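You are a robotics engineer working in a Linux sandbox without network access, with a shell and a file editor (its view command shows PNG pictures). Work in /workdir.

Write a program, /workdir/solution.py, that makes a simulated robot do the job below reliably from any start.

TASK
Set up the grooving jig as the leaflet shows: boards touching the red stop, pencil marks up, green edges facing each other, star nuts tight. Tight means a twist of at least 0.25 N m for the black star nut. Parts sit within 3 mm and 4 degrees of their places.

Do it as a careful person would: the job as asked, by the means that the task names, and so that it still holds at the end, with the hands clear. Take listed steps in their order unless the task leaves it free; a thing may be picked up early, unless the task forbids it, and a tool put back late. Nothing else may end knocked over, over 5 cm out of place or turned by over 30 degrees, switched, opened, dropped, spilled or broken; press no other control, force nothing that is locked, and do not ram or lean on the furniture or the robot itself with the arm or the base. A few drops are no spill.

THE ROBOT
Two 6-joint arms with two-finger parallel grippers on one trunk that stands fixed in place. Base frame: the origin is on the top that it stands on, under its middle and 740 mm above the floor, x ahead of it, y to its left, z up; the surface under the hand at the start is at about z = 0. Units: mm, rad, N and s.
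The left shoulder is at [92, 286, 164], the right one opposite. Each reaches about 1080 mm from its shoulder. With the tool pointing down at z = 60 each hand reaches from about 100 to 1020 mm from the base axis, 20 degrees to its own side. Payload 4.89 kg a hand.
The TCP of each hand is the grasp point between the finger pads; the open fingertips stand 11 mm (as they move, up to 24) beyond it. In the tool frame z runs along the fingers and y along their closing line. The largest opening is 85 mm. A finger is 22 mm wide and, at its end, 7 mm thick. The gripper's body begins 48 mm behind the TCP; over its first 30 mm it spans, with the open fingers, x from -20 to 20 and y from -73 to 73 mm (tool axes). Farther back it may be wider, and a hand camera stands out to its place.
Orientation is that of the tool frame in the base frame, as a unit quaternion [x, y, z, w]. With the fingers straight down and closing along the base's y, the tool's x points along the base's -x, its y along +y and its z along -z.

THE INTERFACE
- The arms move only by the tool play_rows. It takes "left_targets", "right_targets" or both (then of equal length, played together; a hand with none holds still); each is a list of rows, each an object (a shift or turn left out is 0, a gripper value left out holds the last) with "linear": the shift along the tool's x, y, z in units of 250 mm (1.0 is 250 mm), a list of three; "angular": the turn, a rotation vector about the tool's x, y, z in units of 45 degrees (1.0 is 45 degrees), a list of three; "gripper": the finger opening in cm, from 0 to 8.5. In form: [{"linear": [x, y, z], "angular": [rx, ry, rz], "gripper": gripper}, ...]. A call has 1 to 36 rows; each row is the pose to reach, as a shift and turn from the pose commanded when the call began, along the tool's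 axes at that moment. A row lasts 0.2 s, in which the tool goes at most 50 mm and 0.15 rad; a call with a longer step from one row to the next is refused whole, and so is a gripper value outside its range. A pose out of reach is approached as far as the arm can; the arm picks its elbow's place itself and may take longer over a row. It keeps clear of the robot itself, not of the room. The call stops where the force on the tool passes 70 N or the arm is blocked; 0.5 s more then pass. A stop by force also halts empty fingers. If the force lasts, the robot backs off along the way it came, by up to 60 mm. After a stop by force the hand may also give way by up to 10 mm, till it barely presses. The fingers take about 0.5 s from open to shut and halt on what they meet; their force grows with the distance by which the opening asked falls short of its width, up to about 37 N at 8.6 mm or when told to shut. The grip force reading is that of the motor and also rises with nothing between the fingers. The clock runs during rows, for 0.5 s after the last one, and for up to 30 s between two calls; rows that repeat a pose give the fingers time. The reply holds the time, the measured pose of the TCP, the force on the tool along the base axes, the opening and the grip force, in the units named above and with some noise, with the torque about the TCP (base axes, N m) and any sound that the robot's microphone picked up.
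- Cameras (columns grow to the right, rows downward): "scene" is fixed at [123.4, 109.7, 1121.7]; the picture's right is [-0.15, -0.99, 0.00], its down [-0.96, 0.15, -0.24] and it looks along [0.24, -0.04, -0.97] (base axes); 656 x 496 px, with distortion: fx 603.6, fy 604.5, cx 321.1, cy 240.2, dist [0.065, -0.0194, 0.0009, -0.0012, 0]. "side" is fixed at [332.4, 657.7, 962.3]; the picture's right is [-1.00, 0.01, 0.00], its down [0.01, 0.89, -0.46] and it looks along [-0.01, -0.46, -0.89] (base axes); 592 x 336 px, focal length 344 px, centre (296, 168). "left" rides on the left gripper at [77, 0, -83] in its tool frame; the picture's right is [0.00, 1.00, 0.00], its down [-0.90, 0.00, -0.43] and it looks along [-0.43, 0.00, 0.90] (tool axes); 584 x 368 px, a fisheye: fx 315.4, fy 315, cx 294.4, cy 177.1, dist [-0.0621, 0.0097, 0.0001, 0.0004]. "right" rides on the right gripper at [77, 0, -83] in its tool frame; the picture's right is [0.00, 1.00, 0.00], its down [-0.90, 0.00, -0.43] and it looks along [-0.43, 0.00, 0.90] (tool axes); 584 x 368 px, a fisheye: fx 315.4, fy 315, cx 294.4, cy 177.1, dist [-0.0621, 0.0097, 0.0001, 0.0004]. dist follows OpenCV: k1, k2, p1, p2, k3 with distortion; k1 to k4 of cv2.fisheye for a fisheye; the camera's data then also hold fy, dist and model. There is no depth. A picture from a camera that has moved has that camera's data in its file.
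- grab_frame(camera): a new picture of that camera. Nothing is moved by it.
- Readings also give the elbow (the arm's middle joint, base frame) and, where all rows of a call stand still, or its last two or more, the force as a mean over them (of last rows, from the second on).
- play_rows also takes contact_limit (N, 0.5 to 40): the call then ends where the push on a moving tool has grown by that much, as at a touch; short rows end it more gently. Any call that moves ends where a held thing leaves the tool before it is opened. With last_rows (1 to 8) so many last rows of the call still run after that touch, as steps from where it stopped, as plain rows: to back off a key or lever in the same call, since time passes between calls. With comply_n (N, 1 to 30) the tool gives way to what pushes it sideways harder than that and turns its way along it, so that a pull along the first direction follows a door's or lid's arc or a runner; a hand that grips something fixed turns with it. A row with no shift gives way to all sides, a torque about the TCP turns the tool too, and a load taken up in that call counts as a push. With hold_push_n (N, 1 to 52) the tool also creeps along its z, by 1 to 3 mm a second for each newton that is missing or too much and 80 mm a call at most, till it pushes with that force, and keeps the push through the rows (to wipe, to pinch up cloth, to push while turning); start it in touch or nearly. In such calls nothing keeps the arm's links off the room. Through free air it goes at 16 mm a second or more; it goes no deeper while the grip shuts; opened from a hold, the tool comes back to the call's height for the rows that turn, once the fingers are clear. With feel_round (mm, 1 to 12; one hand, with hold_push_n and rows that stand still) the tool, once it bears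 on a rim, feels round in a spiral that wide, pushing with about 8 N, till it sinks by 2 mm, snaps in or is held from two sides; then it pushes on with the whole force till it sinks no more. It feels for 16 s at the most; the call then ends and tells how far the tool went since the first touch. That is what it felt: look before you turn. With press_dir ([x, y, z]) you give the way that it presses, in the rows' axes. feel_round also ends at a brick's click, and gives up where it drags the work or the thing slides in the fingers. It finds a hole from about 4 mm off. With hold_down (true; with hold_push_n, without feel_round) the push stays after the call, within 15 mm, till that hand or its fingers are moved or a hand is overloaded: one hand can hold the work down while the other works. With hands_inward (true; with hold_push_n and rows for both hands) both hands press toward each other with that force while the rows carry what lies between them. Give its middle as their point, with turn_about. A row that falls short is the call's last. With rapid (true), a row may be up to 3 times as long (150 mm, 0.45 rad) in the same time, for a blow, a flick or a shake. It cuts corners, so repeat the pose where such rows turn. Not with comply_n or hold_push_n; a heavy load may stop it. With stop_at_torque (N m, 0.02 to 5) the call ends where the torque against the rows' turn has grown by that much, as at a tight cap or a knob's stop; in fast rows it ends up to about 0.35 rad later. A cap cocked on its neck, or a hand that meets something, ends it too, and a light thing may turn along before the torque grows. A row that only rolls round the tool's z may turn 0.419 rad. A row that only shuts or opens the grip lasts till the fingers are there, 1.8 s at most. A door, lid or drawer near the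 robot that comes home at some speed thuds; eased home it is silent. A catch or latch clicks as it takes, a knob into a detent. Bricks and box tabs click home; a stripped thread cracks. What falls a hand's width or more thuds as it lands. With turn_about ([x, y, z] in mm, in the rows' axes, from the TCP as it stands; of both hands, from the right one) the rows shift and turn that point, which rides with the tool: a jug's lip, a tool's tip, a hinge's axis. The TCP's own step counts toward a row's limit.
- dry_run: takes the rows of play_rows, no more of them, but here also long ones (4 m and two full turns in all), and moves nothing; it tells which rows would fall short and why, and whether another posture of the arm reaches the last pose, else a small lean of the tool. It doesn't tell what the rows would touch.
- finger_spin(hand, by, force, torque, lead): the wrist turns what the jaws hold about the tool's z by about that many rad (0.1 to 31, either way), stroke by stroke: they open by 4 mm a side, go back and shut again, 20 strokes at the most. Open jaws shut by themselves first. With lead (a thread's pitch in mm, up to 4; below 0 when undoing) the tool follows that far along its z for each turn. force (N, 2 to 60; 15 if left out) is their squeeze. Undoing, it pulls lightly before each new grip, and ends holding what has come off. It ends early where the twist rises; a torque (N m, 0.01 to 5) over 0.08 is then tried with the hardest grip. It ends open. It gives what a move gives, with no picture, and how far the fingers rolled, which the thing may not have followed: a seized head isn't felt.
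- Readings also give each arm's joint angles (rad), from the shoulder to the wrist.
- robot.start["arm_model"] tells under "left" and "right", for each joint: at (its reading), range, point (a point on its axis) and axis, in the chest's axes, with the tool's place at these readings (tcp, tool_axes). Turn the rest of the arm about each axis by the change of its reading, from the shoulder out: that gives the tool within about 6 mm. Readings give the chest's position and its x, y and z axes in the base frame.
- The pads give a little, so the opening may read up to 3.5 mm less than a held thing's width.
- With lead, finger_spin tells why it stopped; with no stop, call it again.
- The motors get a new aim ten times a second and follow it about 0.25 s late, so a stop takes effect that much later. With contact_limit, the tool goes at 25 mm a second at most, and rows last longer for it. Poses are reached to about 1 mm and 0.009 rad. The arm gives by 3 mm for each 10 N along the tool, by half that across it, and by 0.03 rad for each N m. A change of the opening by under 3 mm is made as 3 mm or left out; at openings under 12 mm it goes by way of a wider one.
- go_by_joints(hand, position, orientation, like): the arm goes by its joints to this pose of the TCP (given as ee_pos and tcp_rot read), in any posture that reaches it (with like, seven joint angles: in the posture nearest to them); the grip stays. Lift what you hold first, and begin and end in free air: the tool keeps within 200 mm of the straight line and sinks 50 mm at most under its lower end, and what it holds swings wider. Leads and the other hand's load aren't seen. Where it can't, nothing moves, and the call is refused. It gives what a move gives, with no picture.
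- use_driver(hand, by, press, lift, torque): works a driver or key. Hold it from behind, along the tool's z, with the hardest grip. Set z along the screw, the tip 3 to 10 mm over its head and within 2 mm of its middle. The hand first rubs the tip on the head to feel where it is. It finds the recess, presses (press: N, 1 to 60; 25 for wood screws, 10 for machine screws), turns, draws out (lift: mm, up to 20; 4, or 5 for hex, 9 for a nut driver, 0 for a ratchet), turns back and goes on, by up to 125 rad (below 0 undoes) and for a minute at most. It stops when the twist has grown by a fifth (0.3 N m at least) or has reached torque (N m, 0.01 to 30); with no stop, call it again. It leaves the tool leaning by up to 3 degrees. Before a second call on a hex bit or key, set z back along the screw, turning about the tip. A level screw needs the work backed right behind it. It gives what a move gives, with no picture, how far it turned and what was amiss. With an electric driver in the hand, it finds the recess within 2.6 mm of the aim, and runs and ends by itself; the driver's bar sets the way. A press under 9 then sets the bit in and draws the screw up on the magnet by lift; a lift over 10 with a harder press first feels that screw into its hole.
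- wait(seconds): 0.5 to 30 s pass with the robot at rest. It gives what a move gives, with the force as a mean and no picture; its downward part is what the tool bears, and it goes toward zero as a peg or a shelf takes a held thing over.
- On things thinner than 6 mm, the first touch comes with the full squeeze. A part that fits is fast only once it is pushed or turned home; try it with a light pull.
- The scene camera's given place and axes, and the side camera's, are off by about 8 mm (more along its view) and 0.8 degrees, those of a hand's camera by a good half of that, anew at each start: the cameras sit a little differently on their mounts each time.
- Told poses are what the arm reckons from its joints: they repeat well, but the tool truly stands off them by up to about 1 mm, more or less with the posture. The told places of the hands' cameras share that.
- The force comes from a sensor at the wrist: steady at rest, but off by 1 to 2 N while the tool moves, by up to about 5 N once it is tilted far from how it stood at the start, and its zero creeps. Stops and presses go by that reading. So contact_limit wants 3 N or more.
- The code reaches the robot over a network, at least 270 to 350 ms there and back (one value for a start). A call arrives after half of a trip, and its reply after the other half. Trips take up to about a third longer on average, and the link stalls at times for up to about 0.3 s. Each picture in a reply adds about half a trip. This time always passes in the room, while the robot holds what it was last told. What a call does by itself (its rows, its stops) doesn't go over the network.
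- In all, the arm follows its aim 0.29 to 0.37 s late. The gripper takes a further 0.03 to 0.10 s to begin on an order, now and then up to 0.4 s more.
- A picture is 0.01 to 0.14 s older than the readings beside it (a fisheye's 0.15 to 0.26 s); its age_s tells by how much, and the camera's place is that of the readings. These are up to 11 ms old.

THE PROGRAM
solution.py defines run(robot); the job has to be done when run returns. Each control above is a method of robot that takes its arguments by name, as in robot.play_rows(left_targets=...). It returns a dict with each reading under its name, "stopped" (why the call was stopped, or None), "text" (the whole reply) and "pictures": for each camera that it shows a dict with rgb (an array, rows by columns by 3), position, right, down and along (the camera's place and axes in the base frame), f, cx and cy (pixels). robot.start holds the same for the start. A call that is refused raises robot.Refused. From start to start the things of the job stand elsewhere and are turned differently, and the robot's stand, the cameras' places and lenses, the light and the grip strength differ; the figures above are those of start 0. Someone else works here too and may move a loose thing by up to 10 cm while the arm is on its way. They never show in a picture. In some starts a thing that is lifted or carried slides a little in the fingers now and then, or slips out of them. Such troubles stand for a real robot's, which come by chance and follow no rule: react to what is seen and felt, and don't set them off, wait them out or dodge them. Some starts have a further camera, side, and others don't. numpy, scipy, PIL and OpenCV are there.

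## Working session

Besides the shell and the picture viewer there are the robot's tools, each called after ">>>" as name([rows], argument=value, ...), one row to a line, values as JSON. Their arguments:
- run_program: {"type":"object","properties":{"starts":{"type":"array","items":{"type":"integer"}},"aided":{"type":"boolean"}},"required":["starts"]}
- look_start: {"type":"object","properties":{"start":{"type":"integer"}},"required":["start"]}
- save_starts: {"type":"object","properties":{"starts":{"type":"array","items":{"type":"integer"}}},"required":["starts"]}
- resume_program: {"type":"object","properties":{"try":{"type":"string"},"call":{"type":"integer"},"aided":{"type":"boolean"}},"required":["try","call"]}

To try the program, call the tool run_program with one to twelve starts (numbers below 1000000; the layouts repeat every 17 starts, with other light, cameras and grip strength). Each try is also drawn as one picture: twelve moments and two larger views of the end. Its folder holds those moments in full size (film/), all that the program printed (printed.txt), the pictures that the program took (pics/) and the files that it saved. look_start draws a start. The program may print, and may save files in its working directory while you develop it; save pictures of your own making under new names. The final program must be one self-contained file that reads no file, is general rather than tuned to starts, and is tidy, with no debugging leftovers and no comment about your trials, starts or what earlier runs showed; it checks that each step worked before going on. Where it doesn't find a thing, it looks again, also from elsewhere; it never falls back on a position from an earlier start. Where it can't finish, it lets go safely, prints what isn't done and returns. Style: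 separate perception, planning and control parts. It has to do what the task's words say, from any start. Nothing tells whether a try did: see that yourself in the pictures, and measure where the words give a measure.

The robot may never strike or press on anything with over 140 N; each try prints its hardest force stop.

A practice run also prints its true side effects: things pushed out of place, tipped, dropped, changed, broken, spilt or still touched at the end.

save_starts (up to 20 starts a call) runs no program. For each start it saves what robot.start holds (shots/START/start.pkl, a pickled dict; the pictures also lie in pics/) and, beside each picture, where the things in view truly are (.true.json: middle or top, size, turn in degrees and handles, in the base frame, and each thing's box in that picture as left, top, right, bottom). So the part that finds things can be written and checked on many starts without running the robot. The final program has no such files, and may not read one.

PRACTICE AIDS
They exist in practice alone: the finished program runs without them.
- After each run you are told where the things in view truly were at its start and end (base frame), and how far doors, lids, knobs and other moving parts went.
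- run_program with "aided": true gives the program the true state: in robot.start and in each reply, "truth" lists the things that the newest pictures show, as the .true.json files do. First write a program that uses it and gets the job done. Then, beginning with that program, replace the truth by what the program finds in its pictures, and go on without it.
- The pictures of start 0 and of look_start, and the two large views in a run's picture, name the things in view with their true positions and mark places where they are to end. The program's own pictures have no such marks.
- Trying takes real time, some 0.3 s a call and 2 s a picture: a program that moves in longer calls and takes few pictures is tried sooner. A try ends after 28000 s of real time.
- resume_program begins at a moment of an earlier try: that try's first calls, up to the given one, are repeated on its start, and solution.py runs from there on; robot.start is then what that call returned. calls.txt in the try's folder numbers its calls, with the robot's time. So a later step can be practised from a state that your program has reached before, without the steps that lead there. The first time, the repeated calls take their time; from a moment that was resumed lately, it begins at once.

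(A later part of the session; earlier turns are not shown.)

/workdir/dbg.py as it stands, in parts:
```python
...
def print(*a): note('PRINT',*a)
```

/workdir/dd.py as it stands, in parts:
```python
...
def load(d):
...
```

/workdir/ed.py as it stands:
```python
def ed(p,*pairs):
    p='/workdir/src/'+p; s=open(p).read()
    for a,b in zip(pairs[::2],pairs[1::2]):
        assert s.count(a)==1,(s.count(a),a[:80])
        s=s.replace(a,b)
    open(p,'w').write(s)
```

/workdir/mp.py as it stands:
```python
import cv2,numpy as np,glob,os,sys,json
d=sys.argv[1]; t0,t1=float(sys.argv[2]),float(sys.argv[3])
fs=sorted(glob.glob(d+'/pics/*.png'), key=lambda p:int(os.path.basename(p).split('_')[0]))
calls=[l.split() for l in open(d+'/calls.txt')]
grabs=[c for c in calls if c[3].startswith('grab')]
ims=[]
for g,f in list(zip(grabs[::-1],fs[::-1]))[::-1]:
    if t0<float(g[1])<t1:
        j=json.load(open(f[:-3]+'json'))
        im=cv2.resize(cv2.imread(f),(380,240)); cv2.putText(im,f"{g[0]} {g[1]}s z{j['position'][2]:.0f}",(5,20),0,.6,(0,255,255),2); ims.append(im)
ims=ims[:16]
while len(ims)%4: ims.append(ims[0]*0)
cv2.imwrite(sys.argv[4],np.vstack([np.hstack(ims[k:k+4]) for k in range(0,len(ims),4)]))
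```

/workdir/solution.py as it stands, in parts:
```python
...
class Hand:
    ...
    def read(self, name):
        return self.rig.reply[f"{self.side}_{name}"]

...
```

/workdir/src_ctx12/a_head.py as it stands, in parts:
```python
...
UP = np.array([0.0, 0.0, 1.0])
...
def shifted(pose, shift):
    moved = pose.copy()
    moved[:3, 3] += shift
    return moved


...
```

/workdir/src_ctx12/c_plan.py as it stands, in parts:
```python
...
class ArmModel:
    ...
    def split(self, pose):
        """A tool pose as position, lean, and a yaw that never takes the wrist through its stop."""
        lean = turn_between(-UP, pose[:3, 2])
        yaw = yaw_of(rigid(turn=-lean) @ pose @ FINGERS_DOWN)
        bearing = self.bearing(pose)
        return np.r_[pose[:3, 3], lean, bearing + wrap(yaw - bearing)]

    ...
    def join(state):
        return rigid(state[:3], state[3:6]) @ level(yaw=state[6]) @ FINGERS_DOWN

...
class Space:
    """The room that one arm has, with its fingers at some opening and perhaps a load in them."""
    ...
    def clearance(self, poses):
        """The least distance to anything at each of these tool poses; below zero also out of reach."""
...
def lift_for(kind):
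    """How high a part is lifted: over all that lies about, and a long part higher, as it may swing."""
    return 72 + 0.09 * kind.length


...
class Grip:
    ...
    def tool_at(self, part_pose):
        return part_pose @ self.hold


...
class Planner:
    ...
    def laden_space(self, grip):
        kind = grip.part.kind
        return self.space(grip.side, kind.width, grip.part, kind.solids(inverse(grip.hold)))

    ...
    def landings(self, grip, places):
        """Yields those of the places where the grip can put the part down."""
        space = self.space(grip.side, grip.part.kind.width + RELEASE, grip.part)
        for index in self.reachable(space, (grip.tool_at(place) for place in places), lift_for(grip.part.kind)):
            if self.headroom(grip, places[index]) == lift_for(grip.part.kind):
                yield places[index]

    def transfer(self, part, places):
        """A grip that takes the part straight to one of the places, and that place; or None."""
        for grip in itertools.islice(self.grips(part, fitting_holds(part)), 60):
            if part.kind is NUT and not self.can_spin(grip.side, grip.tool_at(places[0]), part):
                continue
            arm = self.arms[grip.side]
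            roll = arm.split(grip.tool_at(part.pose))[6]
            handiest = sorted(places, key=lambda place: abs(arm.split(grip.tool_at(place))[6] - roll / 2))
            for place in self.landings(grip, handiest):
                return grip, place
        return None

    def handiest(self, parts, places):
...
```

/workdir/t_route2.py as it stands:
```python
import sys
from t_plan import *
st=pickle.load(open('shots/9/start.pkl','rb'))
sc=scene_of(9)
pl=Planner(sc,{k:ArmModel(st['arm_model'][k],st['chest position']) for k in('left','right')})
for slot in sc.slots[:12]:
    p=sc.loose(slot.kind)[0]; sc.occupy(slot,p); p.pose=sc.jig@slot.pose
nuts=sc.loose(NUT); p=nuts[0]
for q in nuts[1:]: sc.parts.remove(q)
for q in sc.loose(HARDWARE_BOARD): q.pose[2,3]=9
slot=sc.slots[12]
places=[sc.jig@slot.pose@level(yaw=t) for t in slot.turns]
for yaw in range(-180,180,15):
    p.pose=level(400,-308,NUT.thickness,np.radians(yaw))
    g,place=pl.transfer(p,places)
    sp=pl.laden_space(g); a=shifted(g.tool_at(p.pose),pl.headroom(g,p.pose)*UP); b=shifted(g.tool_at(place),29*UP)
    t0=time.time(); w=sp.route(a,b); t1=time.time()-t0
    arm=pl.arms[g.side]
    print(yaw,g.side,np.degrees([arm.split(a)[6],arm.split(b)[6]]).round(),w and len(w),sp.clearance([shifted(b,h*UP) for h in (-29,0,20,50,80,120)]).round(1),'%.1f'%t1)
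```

View /workdir/v/a.png

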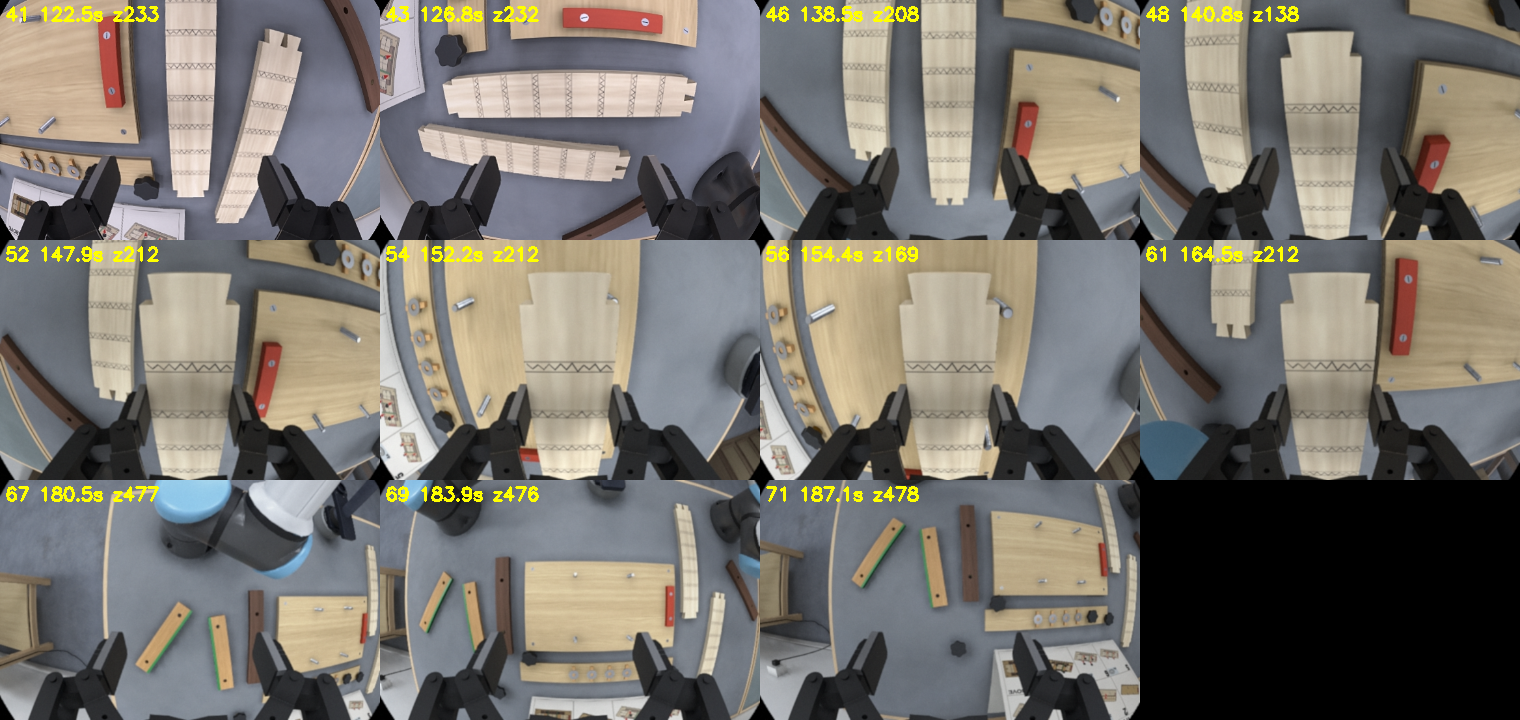

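View /workdir/v/b.png

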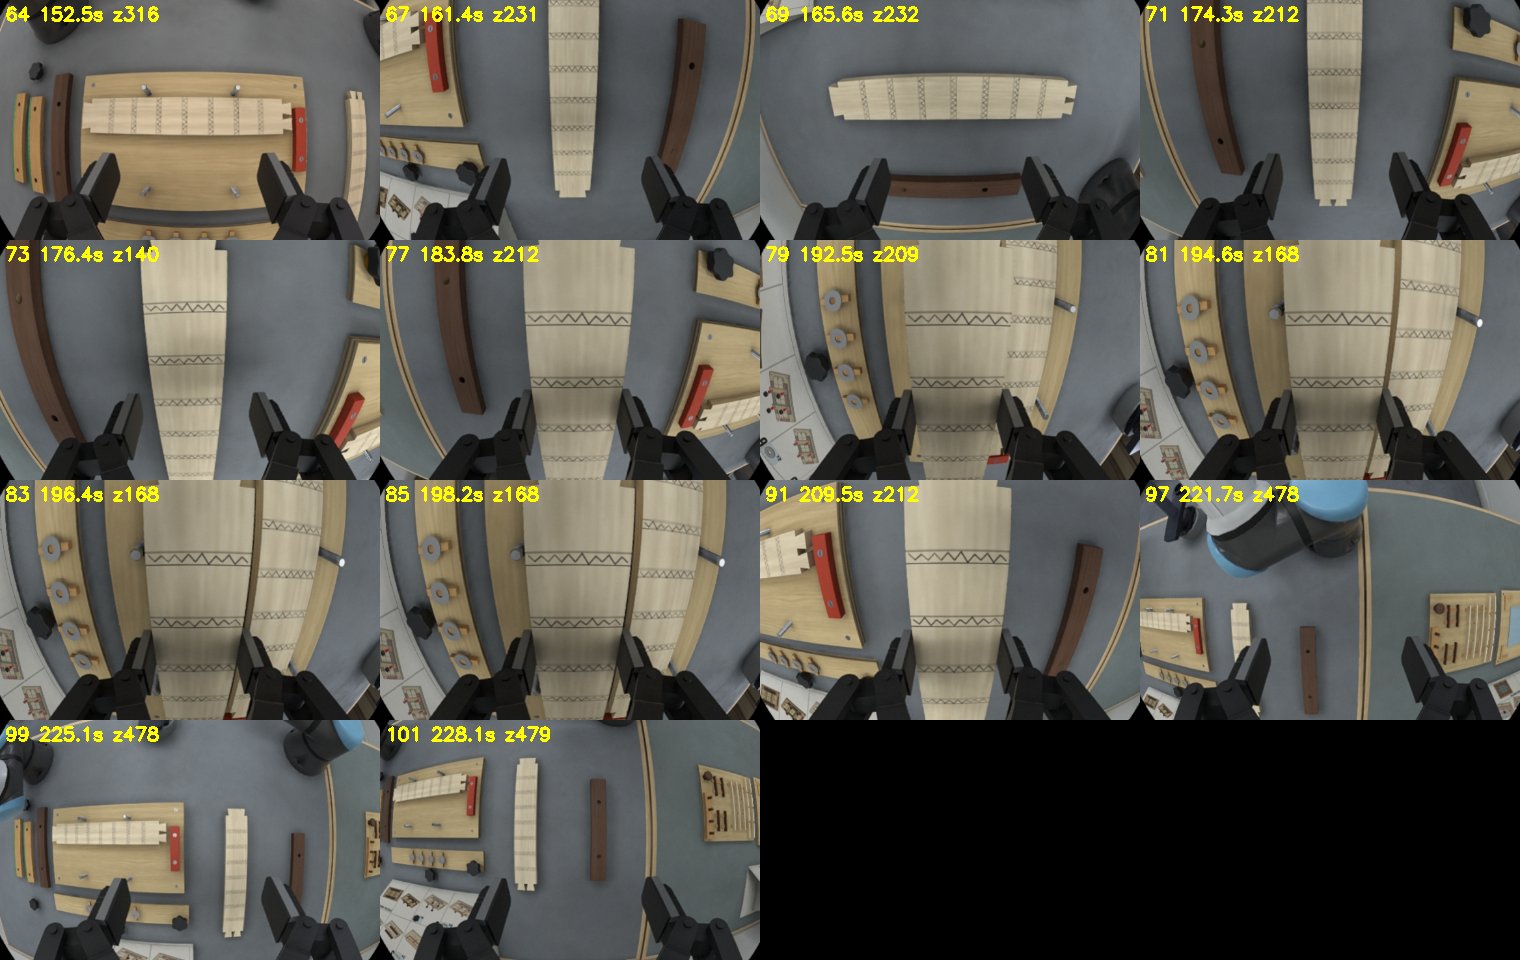

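```bash
cd /workdir && sed -n 54,62p runs/038_start172/calls.txt; echo; sed -n 84,91p runs/039_start175/calls.txt; echo; sed -n 55,61p runs/039_start175/calls.txt; sed -n 1,175p src/d_control.py
```

```text
54 152.2 s grab_frame
55 154.0 s play_rows
56 154.4 s grab_frame
57 155.9 s play_rows
58 158.2 s play_rows
59 160.4 s play_rows
60 164.2 s play_rows
61 164.5 s grab_frame
62 166.7 s play_rows

84 197.9 s play_rows
85 198.2 s grab_frame
86 199.8 s play_rows
87 201.1 s play_rows
88 203.3 s play_rows
89 205.4 s play_rows
90 209.2 s play_rows
91 209.5 s grab_frame

55 137.7 s play_rows
56 138.0 s grab_frame
57 139.5 s play_rows
58 139.8 s grab_frame
59 141.4 s play_rows
60 143.8 s play_rows
61 145.3 s play_rows


# ======================================================================================
# Control
# ======================================================================================

ROW_SHIFT, ROW_TURN, ROWS_PER_CALL = 45.0, 0.14, 36


class Setback(Exception):
    """Something did not go as planned."""


class Hand:
    """One arm with its gripper and camera. Moves are given as poses of the tool."""

    def __init__(self, rig, side):
        self.rig, self.side = rig, side
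        self.lens = Lens(rig.robot.start["pictures"][side])
        self.arm = ArmModel(rig.robot.start["arm_model"][side], rig.robot.start["chest position"])
        self.aim, self.grip = self.pose, None

    def read(self, name):
        return self.rig.reply[f"{self.side}_{name}"]

    @property
    def pose(self):
        return rigid(self.read("ee_pos"), Rotation.from_quat(self.read("tcp_rot")).as_rotvec())

    @property
    def gap(self):
        return self.read("finger_gap")

    @property
    def holds(self):
        return self.grip is not None and abs(self.gap - self.grip.part.kind.width) < 5

    def track_aim(self, goal):
        """Rows count from the pose last commanded, which the arm meets but for a little friction."""
        miss = inverse(goal) @ self.pose
        share = 0.25 if length(miss[:3, 3]) < 0.9 and length(turn_of(miss)) < 0.008 else 1.0
        self.aim = goal @ rigid(share * miss[:3, 3], share * turn_of(miss))

    def play(self, poses, gap=None, **options):
        """Runs through the poses, one a row; tells why it stopped, or None."""
        for first in range(0, len(poses), ROWS_PER_CALL):
            batch = poses[first:first + ROWS_PER_CALL]
            steps = inverse(poses[first - 1] if first else self.aim) @ np.array(batch)
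            opening = {} if gap is None else {"gripper": float(np.clip(gap, 0, FULL_GAP)) / 10}
            rows = [dict(opening, linear=(step[:3, 3] / 250).tolist(), angular=(turn_of(step) / (np.pi / 4)).tolist())
                    for step in steps]
            stopped = self.rig.call("play_rows", **{f"{self.side}_targets": rows}, **options)["stopped"]
            self.track_aim(batch[-1])
            if stopped:
                return stopped
        return None

    def move(self, *goals, gap=None, step=ROW_SHIFT):
        """Goes through the goals in free air; an arm that lags is given time."""
        for way in (goals, goals[-1:]):
            stopped = self.play(self.arm.rows_through([self.aim, *way], step, ROW_TURN) + [way[-1]], gap)
            miss = inverse(way[-1]) @ self.pose
            if stopped:
                raise Setback(stopped)
            if length(miss[:3, 3]) < 6 and length(turn_of(miss)) < 0.06:
                return
        raise Setback("the arm did not get there")

    def feel(self, goal, force=4.0, step=4.0):
        """Moves gently toward the goal; tells whether something stopped the tool."""
        return bool(self.play(self.arm.rows_through([self.aim, goal], step, ROW_TURN), contact_limit=force))

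    def rise(self, height, gap=None):
        self.move(shifted(self.aim, height * UP), gap=gap, step=25)

    def set_gap(self, gap):
        self.play([self.aim] * 2, gap)

    def feel_for_hole(self, force):
        self.play([self.aim] * 3, hold_push_n=force, feel_round=3)
        self.aim = self.pose

    def wipe(self, shift, force):
        """Moves the tool along a surface while it presses on it."""
        self.play(self.arm.rows_through([self.aim, shifted(self.aim, shift)], 4, ROW_TURN), hold_push_n=force)
        self.aim = self.pose

    def spin(self, angle, torque):
        """Turns a nut with the fingers; tells how far they rolled and whether the twist reached the torque."""
        reply = self.rig.call("finger_spin", hand=self.side, by=angle, force=15, torque=torque,
                              lead=THREAD_PITCH * np.sign(angle))
        self.aim = self.pose
        return abs(reply["fingers rolled"]), "torque asked for" in (reply["stopped"] or "")

    def look(self):
        data = self.rig.call("grab_frame", camera=self.side)["pictures"][self.side]
        return Picture(data, self.lens, self.pose, self.gap, self.rig.arm_balls())


class Rig:
    """The robot, its newest readings and its two hands."""

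    def __init__(self, robot):
        self.robot, self.reply = robot, robot.start
        self.hands = {side: Hand(self, side) for side in PARKED}

    def call(self, name, **arguments):
        try:
            reply = getattr(self.robot, name)(**arguments)
        except self.robot.Refused as refusal:
            raise Setback(f"the robot refused: {refusal}") from refusal
        self.reply = {**self.reply, **reply}
        return reply

    def arm_balls(self, sides=PARKED):
        return np.concatenate([self.hands[side].arm.balls(self.hands[side].pose[None])[0] for side in sides])
```

```bash
cd /workdir && python3 - <<'E'
import json,glob,os,numpy as np
d='runs/039_start178'
fs=sorted(glob.glob(d+'/pics/*.json'), key=lambda p:int(os.path.basename(p).split('_')[0]))
calls=[l.split() for l in open(d+'/calls.txt')]
grabs=[c for c in calls if c[3].startswith('grab')]
o=[]
for g,f in list(zip(grabs[::-1],fs[::-1]))[::-1]:
    if 800<float(g[1])<1200:
        j=json.load(open(f)); o.append('%s:%d,%d,%d'%(g[1],*j['position']))
print(' '.join(o))
E
```

```text
804.8:369,-549,323 813.7:399,-359,323 817.0:310,-303,323 822.2:226,-420,478 825.9:305,-90,478 829.2:436,-300,478 836.6:226,419,478 840.3:305,89,478 843.4:436,299,478 869.2:362,-548,259 878.0:392,-357,259 882.3:381,-450,176 884.7:381,-450,115 891.8:382,-451,175 894.3:450,-480,176 911.2:285,-525,229 914.2:394,-542,229 919.6:271,-481,197 922.1:271,-481,136 929.4:271,-480,198 936.1:356,-134,198 938.4:357,-133,166 954.4:279,-71,317 958.4:371,-62,183 962.9:479,-78,182 966.2:508,-40,196 968.7:507,-39,151 987.3:343,-313,324 991.7:415,-491,323 994.9:415,-387,323 1001.6:365,-539,478 1005.0:246,-261,478 1008.5:446,-59,479 1017.0:366,539,478 1020.5:245,259,478 1023.9:448,60,479 1047.9:364,12,182 1052.5:405,-88,182 1055.7:433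,-78,193 1058.2:432,-78,148 1066.1:433,-78,193 1069.4:214,-120,129 1071.8:214,-119,110 1074.0:214,-119,109 1076.1:216,-120,112 1097.4:137,21,210 1100.5:179,-79,210 1105.2:363,-33,182 1108.3:404,-133,182 1113.1:365,-27,197 1115.7:365,-27,150 1123.5:366,-27,197 1126.5:277,-8,182 1129.0:274,-7,163 1131.2:274,-7,164 1141.2:280,21,211 1144.3:321,-79,210 1154.8:363,-120,181 1157.9:405,-221,181 1162.8:368,-111,196 1165.5:368,-111,150 1173.3:368,-112,196 1176.6:135,-132,182 1179.0:132,-133,162 1181.2:131,-133,162 1194.4:137,-103,211 1197.5:179,-203,210
```

```bash
cd /workdir && python3 mp.py runs/039_start178 950 1142 v/a.png; python3 - <<'E'
import cv2,numpy as np,glob,os,sys,json
d='/workdir/runs/039_start178'
fs=sorted(glob.glob(d+'/pics/*.png'), key=lambda p:int(os.path.basename(p).split('_')[0]))
calls=[l.split() for l in open(d+'/calls.txt')]
grabs=[c for c in calls if c[3].startswith('grab')]
m={g[1]:f for g,f in zip(grabs[::-1],fs[::-1])}
ims=[]
for t in ('958.4','968.7','994.9','1052.5','1066.1','1071.8'):
    im=cv2.imread(m[t]); cv2.putText(im,t,(5,20),0,.6,(0,255,255),2); ims.append(im)
cv2.imwrite('/workdir/v/a.png',np.vstack([np.hstack(ims[k:k+2]) for k in range(0,6,2)]))
for c in calls:
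    if 966<float(c[1])<988: print(c)
E
```

```text
['405', '966.2', 's', 'grab_frame']
['406', '968.4', 's', 'play_rows']
['407', '968.7', 's', 'grab_frame']
['408', '971.9', 's', 'play_rows']
['409', '973.5', 's', 'play_rows']
['410', '975.2', 's', 'play_rows']
['411', '977.4', 's', 'play_rows']
['412', '985.8', 's', 'play_rows']
['413', '987.0', 's', 'play_rows']
['414', '987.3', 's', 'grab_frame']
```

View /workdir/v/a.png

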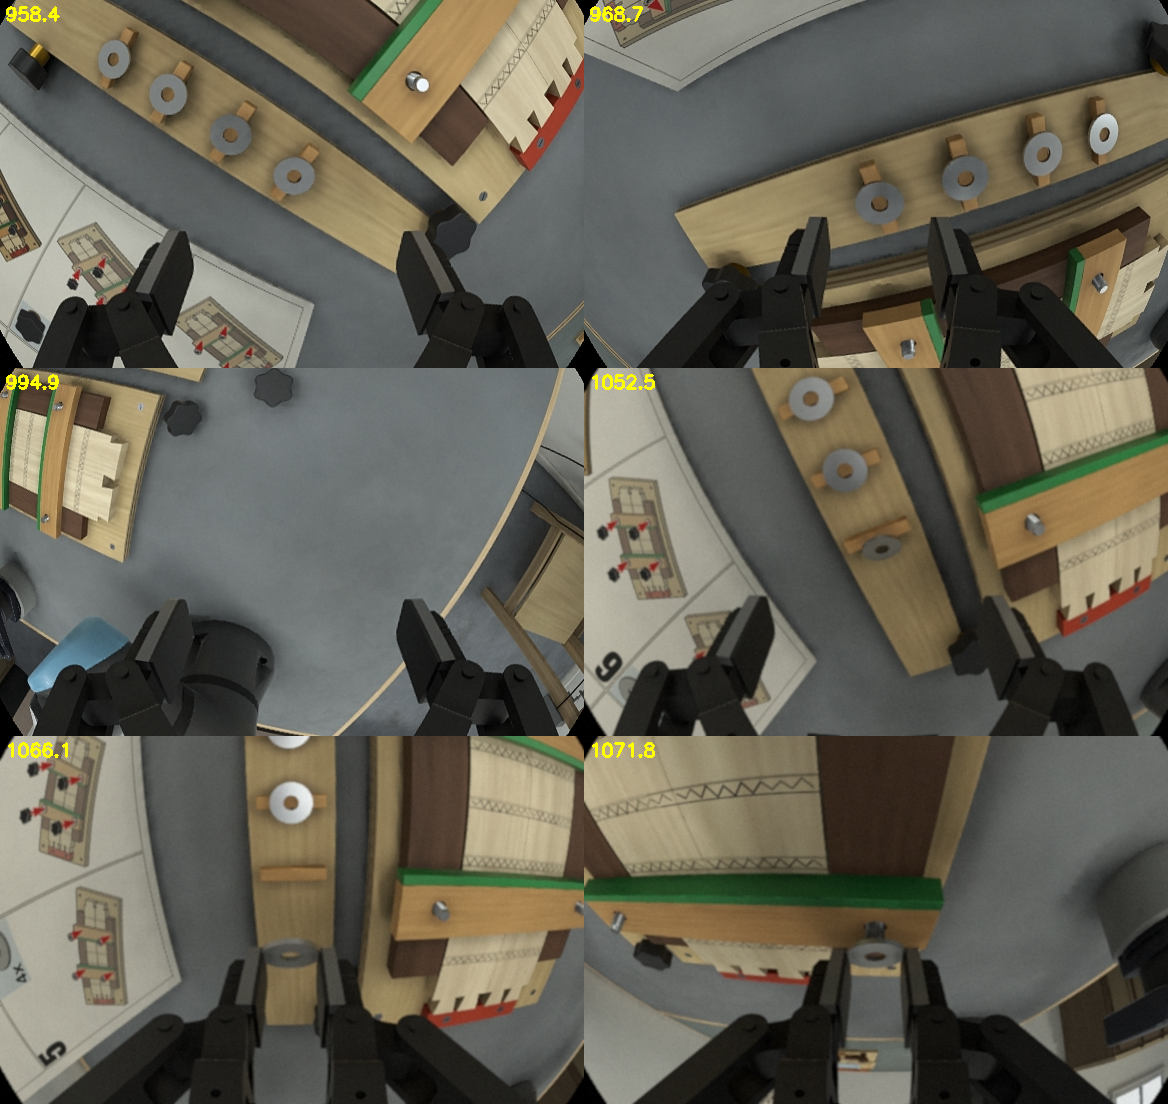

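```bash
cd /workdir && (python3 t_plan2.py "[9,8,14,15,0,1,2]" > /tmp/plan_old.txt 2>&1); python3 - <<'E'
from ed import ed
ed('c_plan.py', '''            arm = self.arms[grip.side]
            roll = arm.split(grip.tool_at(part.pose))[6]
            handiest = sorted(places, key=lambda place: abs(arm.split(grip.tool_at(place))[6] - roll / 2))
            for place in self.landings(grip, handiest):
                return grip, place
        return None
''', '''            for place in self.landings(grip, self.by_ease(grip, places)):
                return grip, place
        return None
''', '''    def transfer(self, part, places):
''', '''    def by_ease(self, grip, places):
        """The places, those first that leave the hand room above them, then those that turn the wrist little."""
        arm, part = self.arms[grip.side], grip.part
        roll = arm.split(grip.tool_at(part.pose))[6]
        tools = [shifted(grip.tool_at(place), lift_for(part.kind) * UP) for place in places]
        cramped = self.laden_space(grip).clearance(tools) < Space.MARGIN
        turns = [abs(arm.split(tool)[6] - roll / 2) for tool in tools]
        return [places[k] for k in np.lexsort((turns, cramped))]

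    def transfer(self, part, places):
''')
E
./build.sh; (python3 t_plan2.py "[9,8,14,15,0,1,2]" > /tmp/plan_new.txt 2>&1) & python3 t_route2.py | head -12; python3 t_route.py "[9,8]"; wait; echo OLD; cut -c1-260 /tmp/plan_old.txt; echo NEW; cut -c1-260 /tmp/plan_new.txt
```

```text
-180 right [-120.  -90.] 1 [-7.  22.  29.4 30.9 40.7 40.7] 0.0
-165 right [-165.  -90.] 1 [-7.  22.  29.4 31.  40.7 40.7] 0.0
-150 right [-150.  -90.] 1 [-7.  22.  29.4 31.  40.7 40.7] 0.0
-135 right [-135.  -90.] 1 [-7.  22.  29.4 31.  40.7 40.7] 0.0
-120 right [-120.  -90.] 1 [-7.  22.  29.4 31.  40.7 40.7] 0.0
-105 right [-105.  -90.] 1 [-7.  22.  29.4 31.  40.7 40.7] 0.0
-90 right [-90. -90.] 1 [-7.  22.  29.4 31.  40.7 40.7] 0.0
-75 right [-75.   0.] 1 [-7.  13.7 13.7 13.7 13.7 13.7] 0.0
-60 right [-60.   0.] 1 [-7.  13.7 13.7 13.7 13.7 13.7] 0.0
-45 right [-45.   0.] 1 [-7.  13.7 13.7 13.7 13.7 13.7] 0.0
-30 right [-30.   0.] 1 [-7.  13.7 13.7 13.7 13.7 13.7] 0.0
-15 right [-15.   0.] 1 [-7.  13.7 13.7 13.7 13.7 13.7] 0.0
9 [159.  43.] - - - - - - - - l1 l1 l1 l1 l1 l1 l1 l1
9 [301.  43.] r1 r1 r1 r1 r1 r1 r1 r1 l1 l1 l1 l1 l1 l1 l1 l1
9 [159. -83.] r1 r1 r1 r1 r1 r1 r1 r1 r2 r1 r1 r1 r1 r2 r2 r2
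9 [301. -83.] r1 r1 r1 r1 r1 r1 r1 r1 r1 r1 r1 r1 r1 l1 r1 r1
8 [209.  -7.] r1 r1 r1 r1 r1 r1 r1 r1 l1 l1 l1 l1 l1 l1 l1 l1
8 [351.  -7.] r1 r1 r1 r1 r1 r1 r1 r1 l1 l1 l1 l1 l1 l1 l1 l1
8 [ 209. -133.] r1 r1 r1 r1 r1 r1 r1 r1 l1(11) l1(11) l1(11) l1(11) l1(11) l1(11) l1(11) l1(11)
8 [ 351. -133.] r1 r1 r1 r1 r1 r1 r1 r1 l1 l1 l1 l1 l1 l1 l1 l1
OLD
9 12s l{h60 c17 2 1s} l<ss [30.  0.]>{h100 c11 2 0s}push11 l{h93 c19 2 2s} [r(158,-237 y-10 t0) s14>(508,-448 y-90 t0) s14]r{h93 c69 2 0s} r <ss [15.  0.] h89>[r(250,-351 y-175 t0) s14>(348,-416 y135 t0) s14]r l l r [N (395,94 y-90 t0) s0>(380,288 y0 t0)]r l l
8 9s r lpush11 l [r(134,-286 y170 t0) s29>(348,-576 y-180 t0) s29]r [r(266,-370 y178 t0) s15>(316,-576 y180 t0) s14]r [r(281,-439 y175 t0) s15>(348,-480 y180 t0) s14]r r r r r l/3 r/47 r [r(482,-222 y-53 t48) s24>(412,-384 y43 t0) s24]r
14 6s l<ss [45.  0.]>{h100 c16 2 1s} l<ss [15.  0.]>{h100 c26 2 1s} l l r <ss [26. 15.] h89>[r(99,-266 y117 t0) s29>(220,-160 y0 t0) s29]r l l l [N (444,247 y-90 t0) s0>(444,448 y0 t0)]l l l r r
15 10s r lpush11 <ss [45.  0.] h39>[r(167,-305 y-6 t0) s14>(476,-480 y45 t0) s14]r [l(259,428 y-69 t0) s29>(348,416 y0 t0) s29]l <ss [30.  0.] h89>[r(243,-396 y170 t0) s14>(412,-512 y90 t0) s14]r <ss [45.  0.] h89>[r(220,-498 y165 t0) s14>(316,-544 y180 t0) s1
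0 9s l l l l l r l l l l l l.6 [r(462,-240 y-34 t179) s55>(476,-256 y179 t86) s38][r(476,-256 y179 t86) s54>(476,-256 y180 t0) s31]l [r(226,-359 y172 t0) s24>(316,-288 y135 t0) s24]r
1 12s l l r.12 <ss [15.  0.] h93>[l(269,339 y-3 t0) s14>(316,288 y-90 t0) s14]l r [r(186,-538 y-169 t0) s30>(284,-608 y180 t0) s29]r{h89 c73 2 1s} r r r r r [r(462,-102 y-146 t48) s12>(412,160 y0 t0) s36]r [r(239,-408 y90 t0) s24>(348,-416 y-29 t0) s24]r [r(56
2 4s l l r l{h93 c2 2 1s} r r r r r [N (495,94 y-90 t0) s0>(476,288 y0 t0)]r r r/15 l l
NEW
9 14s l{h60 c17 2 1s} l<ss [30.  0.]>{h100 c11 2 1s}push11 l{h93 c19 2 2s} [r(158,-237 y-10 t0) s14>(508,-448 y-90 t0) s14]r{h93 c69 2 0s} r <ss [15.  0.] h89>[r(250,-351 y-175 t0) s14>(348,-416 y135 t0) s14]r l l r [N (395,94 y-90 t0) s0>(380,288 y0 t0)]r l l
8 10s r lpush11 l [r(134,-286 y170 t0) s29>(348,-576 y-180 t0) s29]r [r(266,-370 y178 t0) s15>(316,-576 y180 t0) s14]r [r(281,-439 y175 t0) s15>(348,-480 y180 t0) s14]r r r r r l/3 r/47 r [r(482,-222 y-53 t48) s24>(412,-384 y43 t0) s24]r
14 7s l<ss [45.  0.]>{h100 c16 2 1s} l<ss [15.  0.]>{h100 c26 2 1s} l l r <ss [26. 15.] h89>[r(99,-266 y117 t0) s29>(220,-160 y0 t0) s29]r l l l [N (444,247 y-90 t0) s0>(444,448 y0 t0)]l l l r r
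15 11s r lpush11 <ss [45.  0.] h39>[r(167,-305 y-6 t0) s14>(476,-480 y45 t0) s14]r [l(259,428 y-69 t0) s29>(348,416 y0 t0) s29]l <ss [30.  0.] h89>[r(243,-396 y170 t0) s14>(412,-512 y90 t0) s14]r <ss [45.  0.] h89>[r(220,-498 y165 t0) s14>(316,-544 y180 t0) s1
0 9s l l l l l r l l l l l l.6 [r(462,-240 y-34 t179) s55>(476,-256 y179 t86) s38][r(476,-256 y179 t86) s54>(476,-256 y180 t0) s31]l [r(226,-359 y172 t0) s24>(316,-288 y135 t0) s24]r
1 12s l l r.12 <ss [15.  0.] h93>[l(269,339 y-3 t0) s14>(316,288 y-90 t0) s14]l r [r(186,-538 y-169 t0) s30>(284,-608 y180 t0) s29]r{h89 c73 2 1s} r r r r r [r(462,-102 y-146 t48) s12>(412,160 y0 t0) s36]r [r(239,-408 y90 t0) s24>(348,-416 y-29 t0) s24]r [r(56
2 4s l l r l{h93 c2 2 1s} r r r r r [N (495,94 y-90 t0) s0>(476,288 y0 t0)]r r r/15 l l
```

```bash
cd /workdir && diff <(sed 's/[0-9]*s\b//g' /tmp/plan_old.txt) <(sed 's/[0-9]*s\b//g' /tmp/plan_new.txt) && echo same; (python3 t_plan2.py "[3,4,5,6,7]" > /tmp/p1.txt 2>&1 &  python3 t_plan2.py "[10,11,12,13,16]" > /tmp/p2.txt 2>&1; wait); grep -c "" /tmp/p1.txt /tmp/p2.txt; grep -o "FAIL\|None\|NOPUSH\|Error.*" /tmp/p1.txt /tmp/p2.txt; awk 'length>120' solution.py | wc -l; grep -n -i "start [0-9]\|trial\|debug\|todo\|earlier run\|truth\|open(\|pickle\|imwrite\|time\.sleep" solution.py; grep -n "print(" solution.py
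python3 - <<'E'
import ast,re
src=open('/workdir/solution.py').read(); t=ast.parse(src)
names=[n.name for n in ast.walk(t) if isinstance(n,(ast.FunctionDef,ast.ClassDef))]
names+=[x.id for n in ast.walk(t) if isinstance(n,ast.Assign) for tg in n.targets for x in ast.walk(tg) if isinstance(x,ast.Name) and x.id.isupper()]
print('unused:',[n for n in set(names) if len(re.findall(r'\b'+n+r'\b',src))<2])
E
md5sum solution.py; rm -rf src_ctx12b; cp -r src src_ctx12b
```

```text
same
/tmp/p1.txt:5
/tmp/p2.txt:5
0
2243:                print(f"{self.step}: {trouble}")
2247:        print("Not done: " + ", ".join(undone) if undone else "The jig is set up.")
unused: []
b4985025dd335958c14f4a60bdf5f904  solution.py
```

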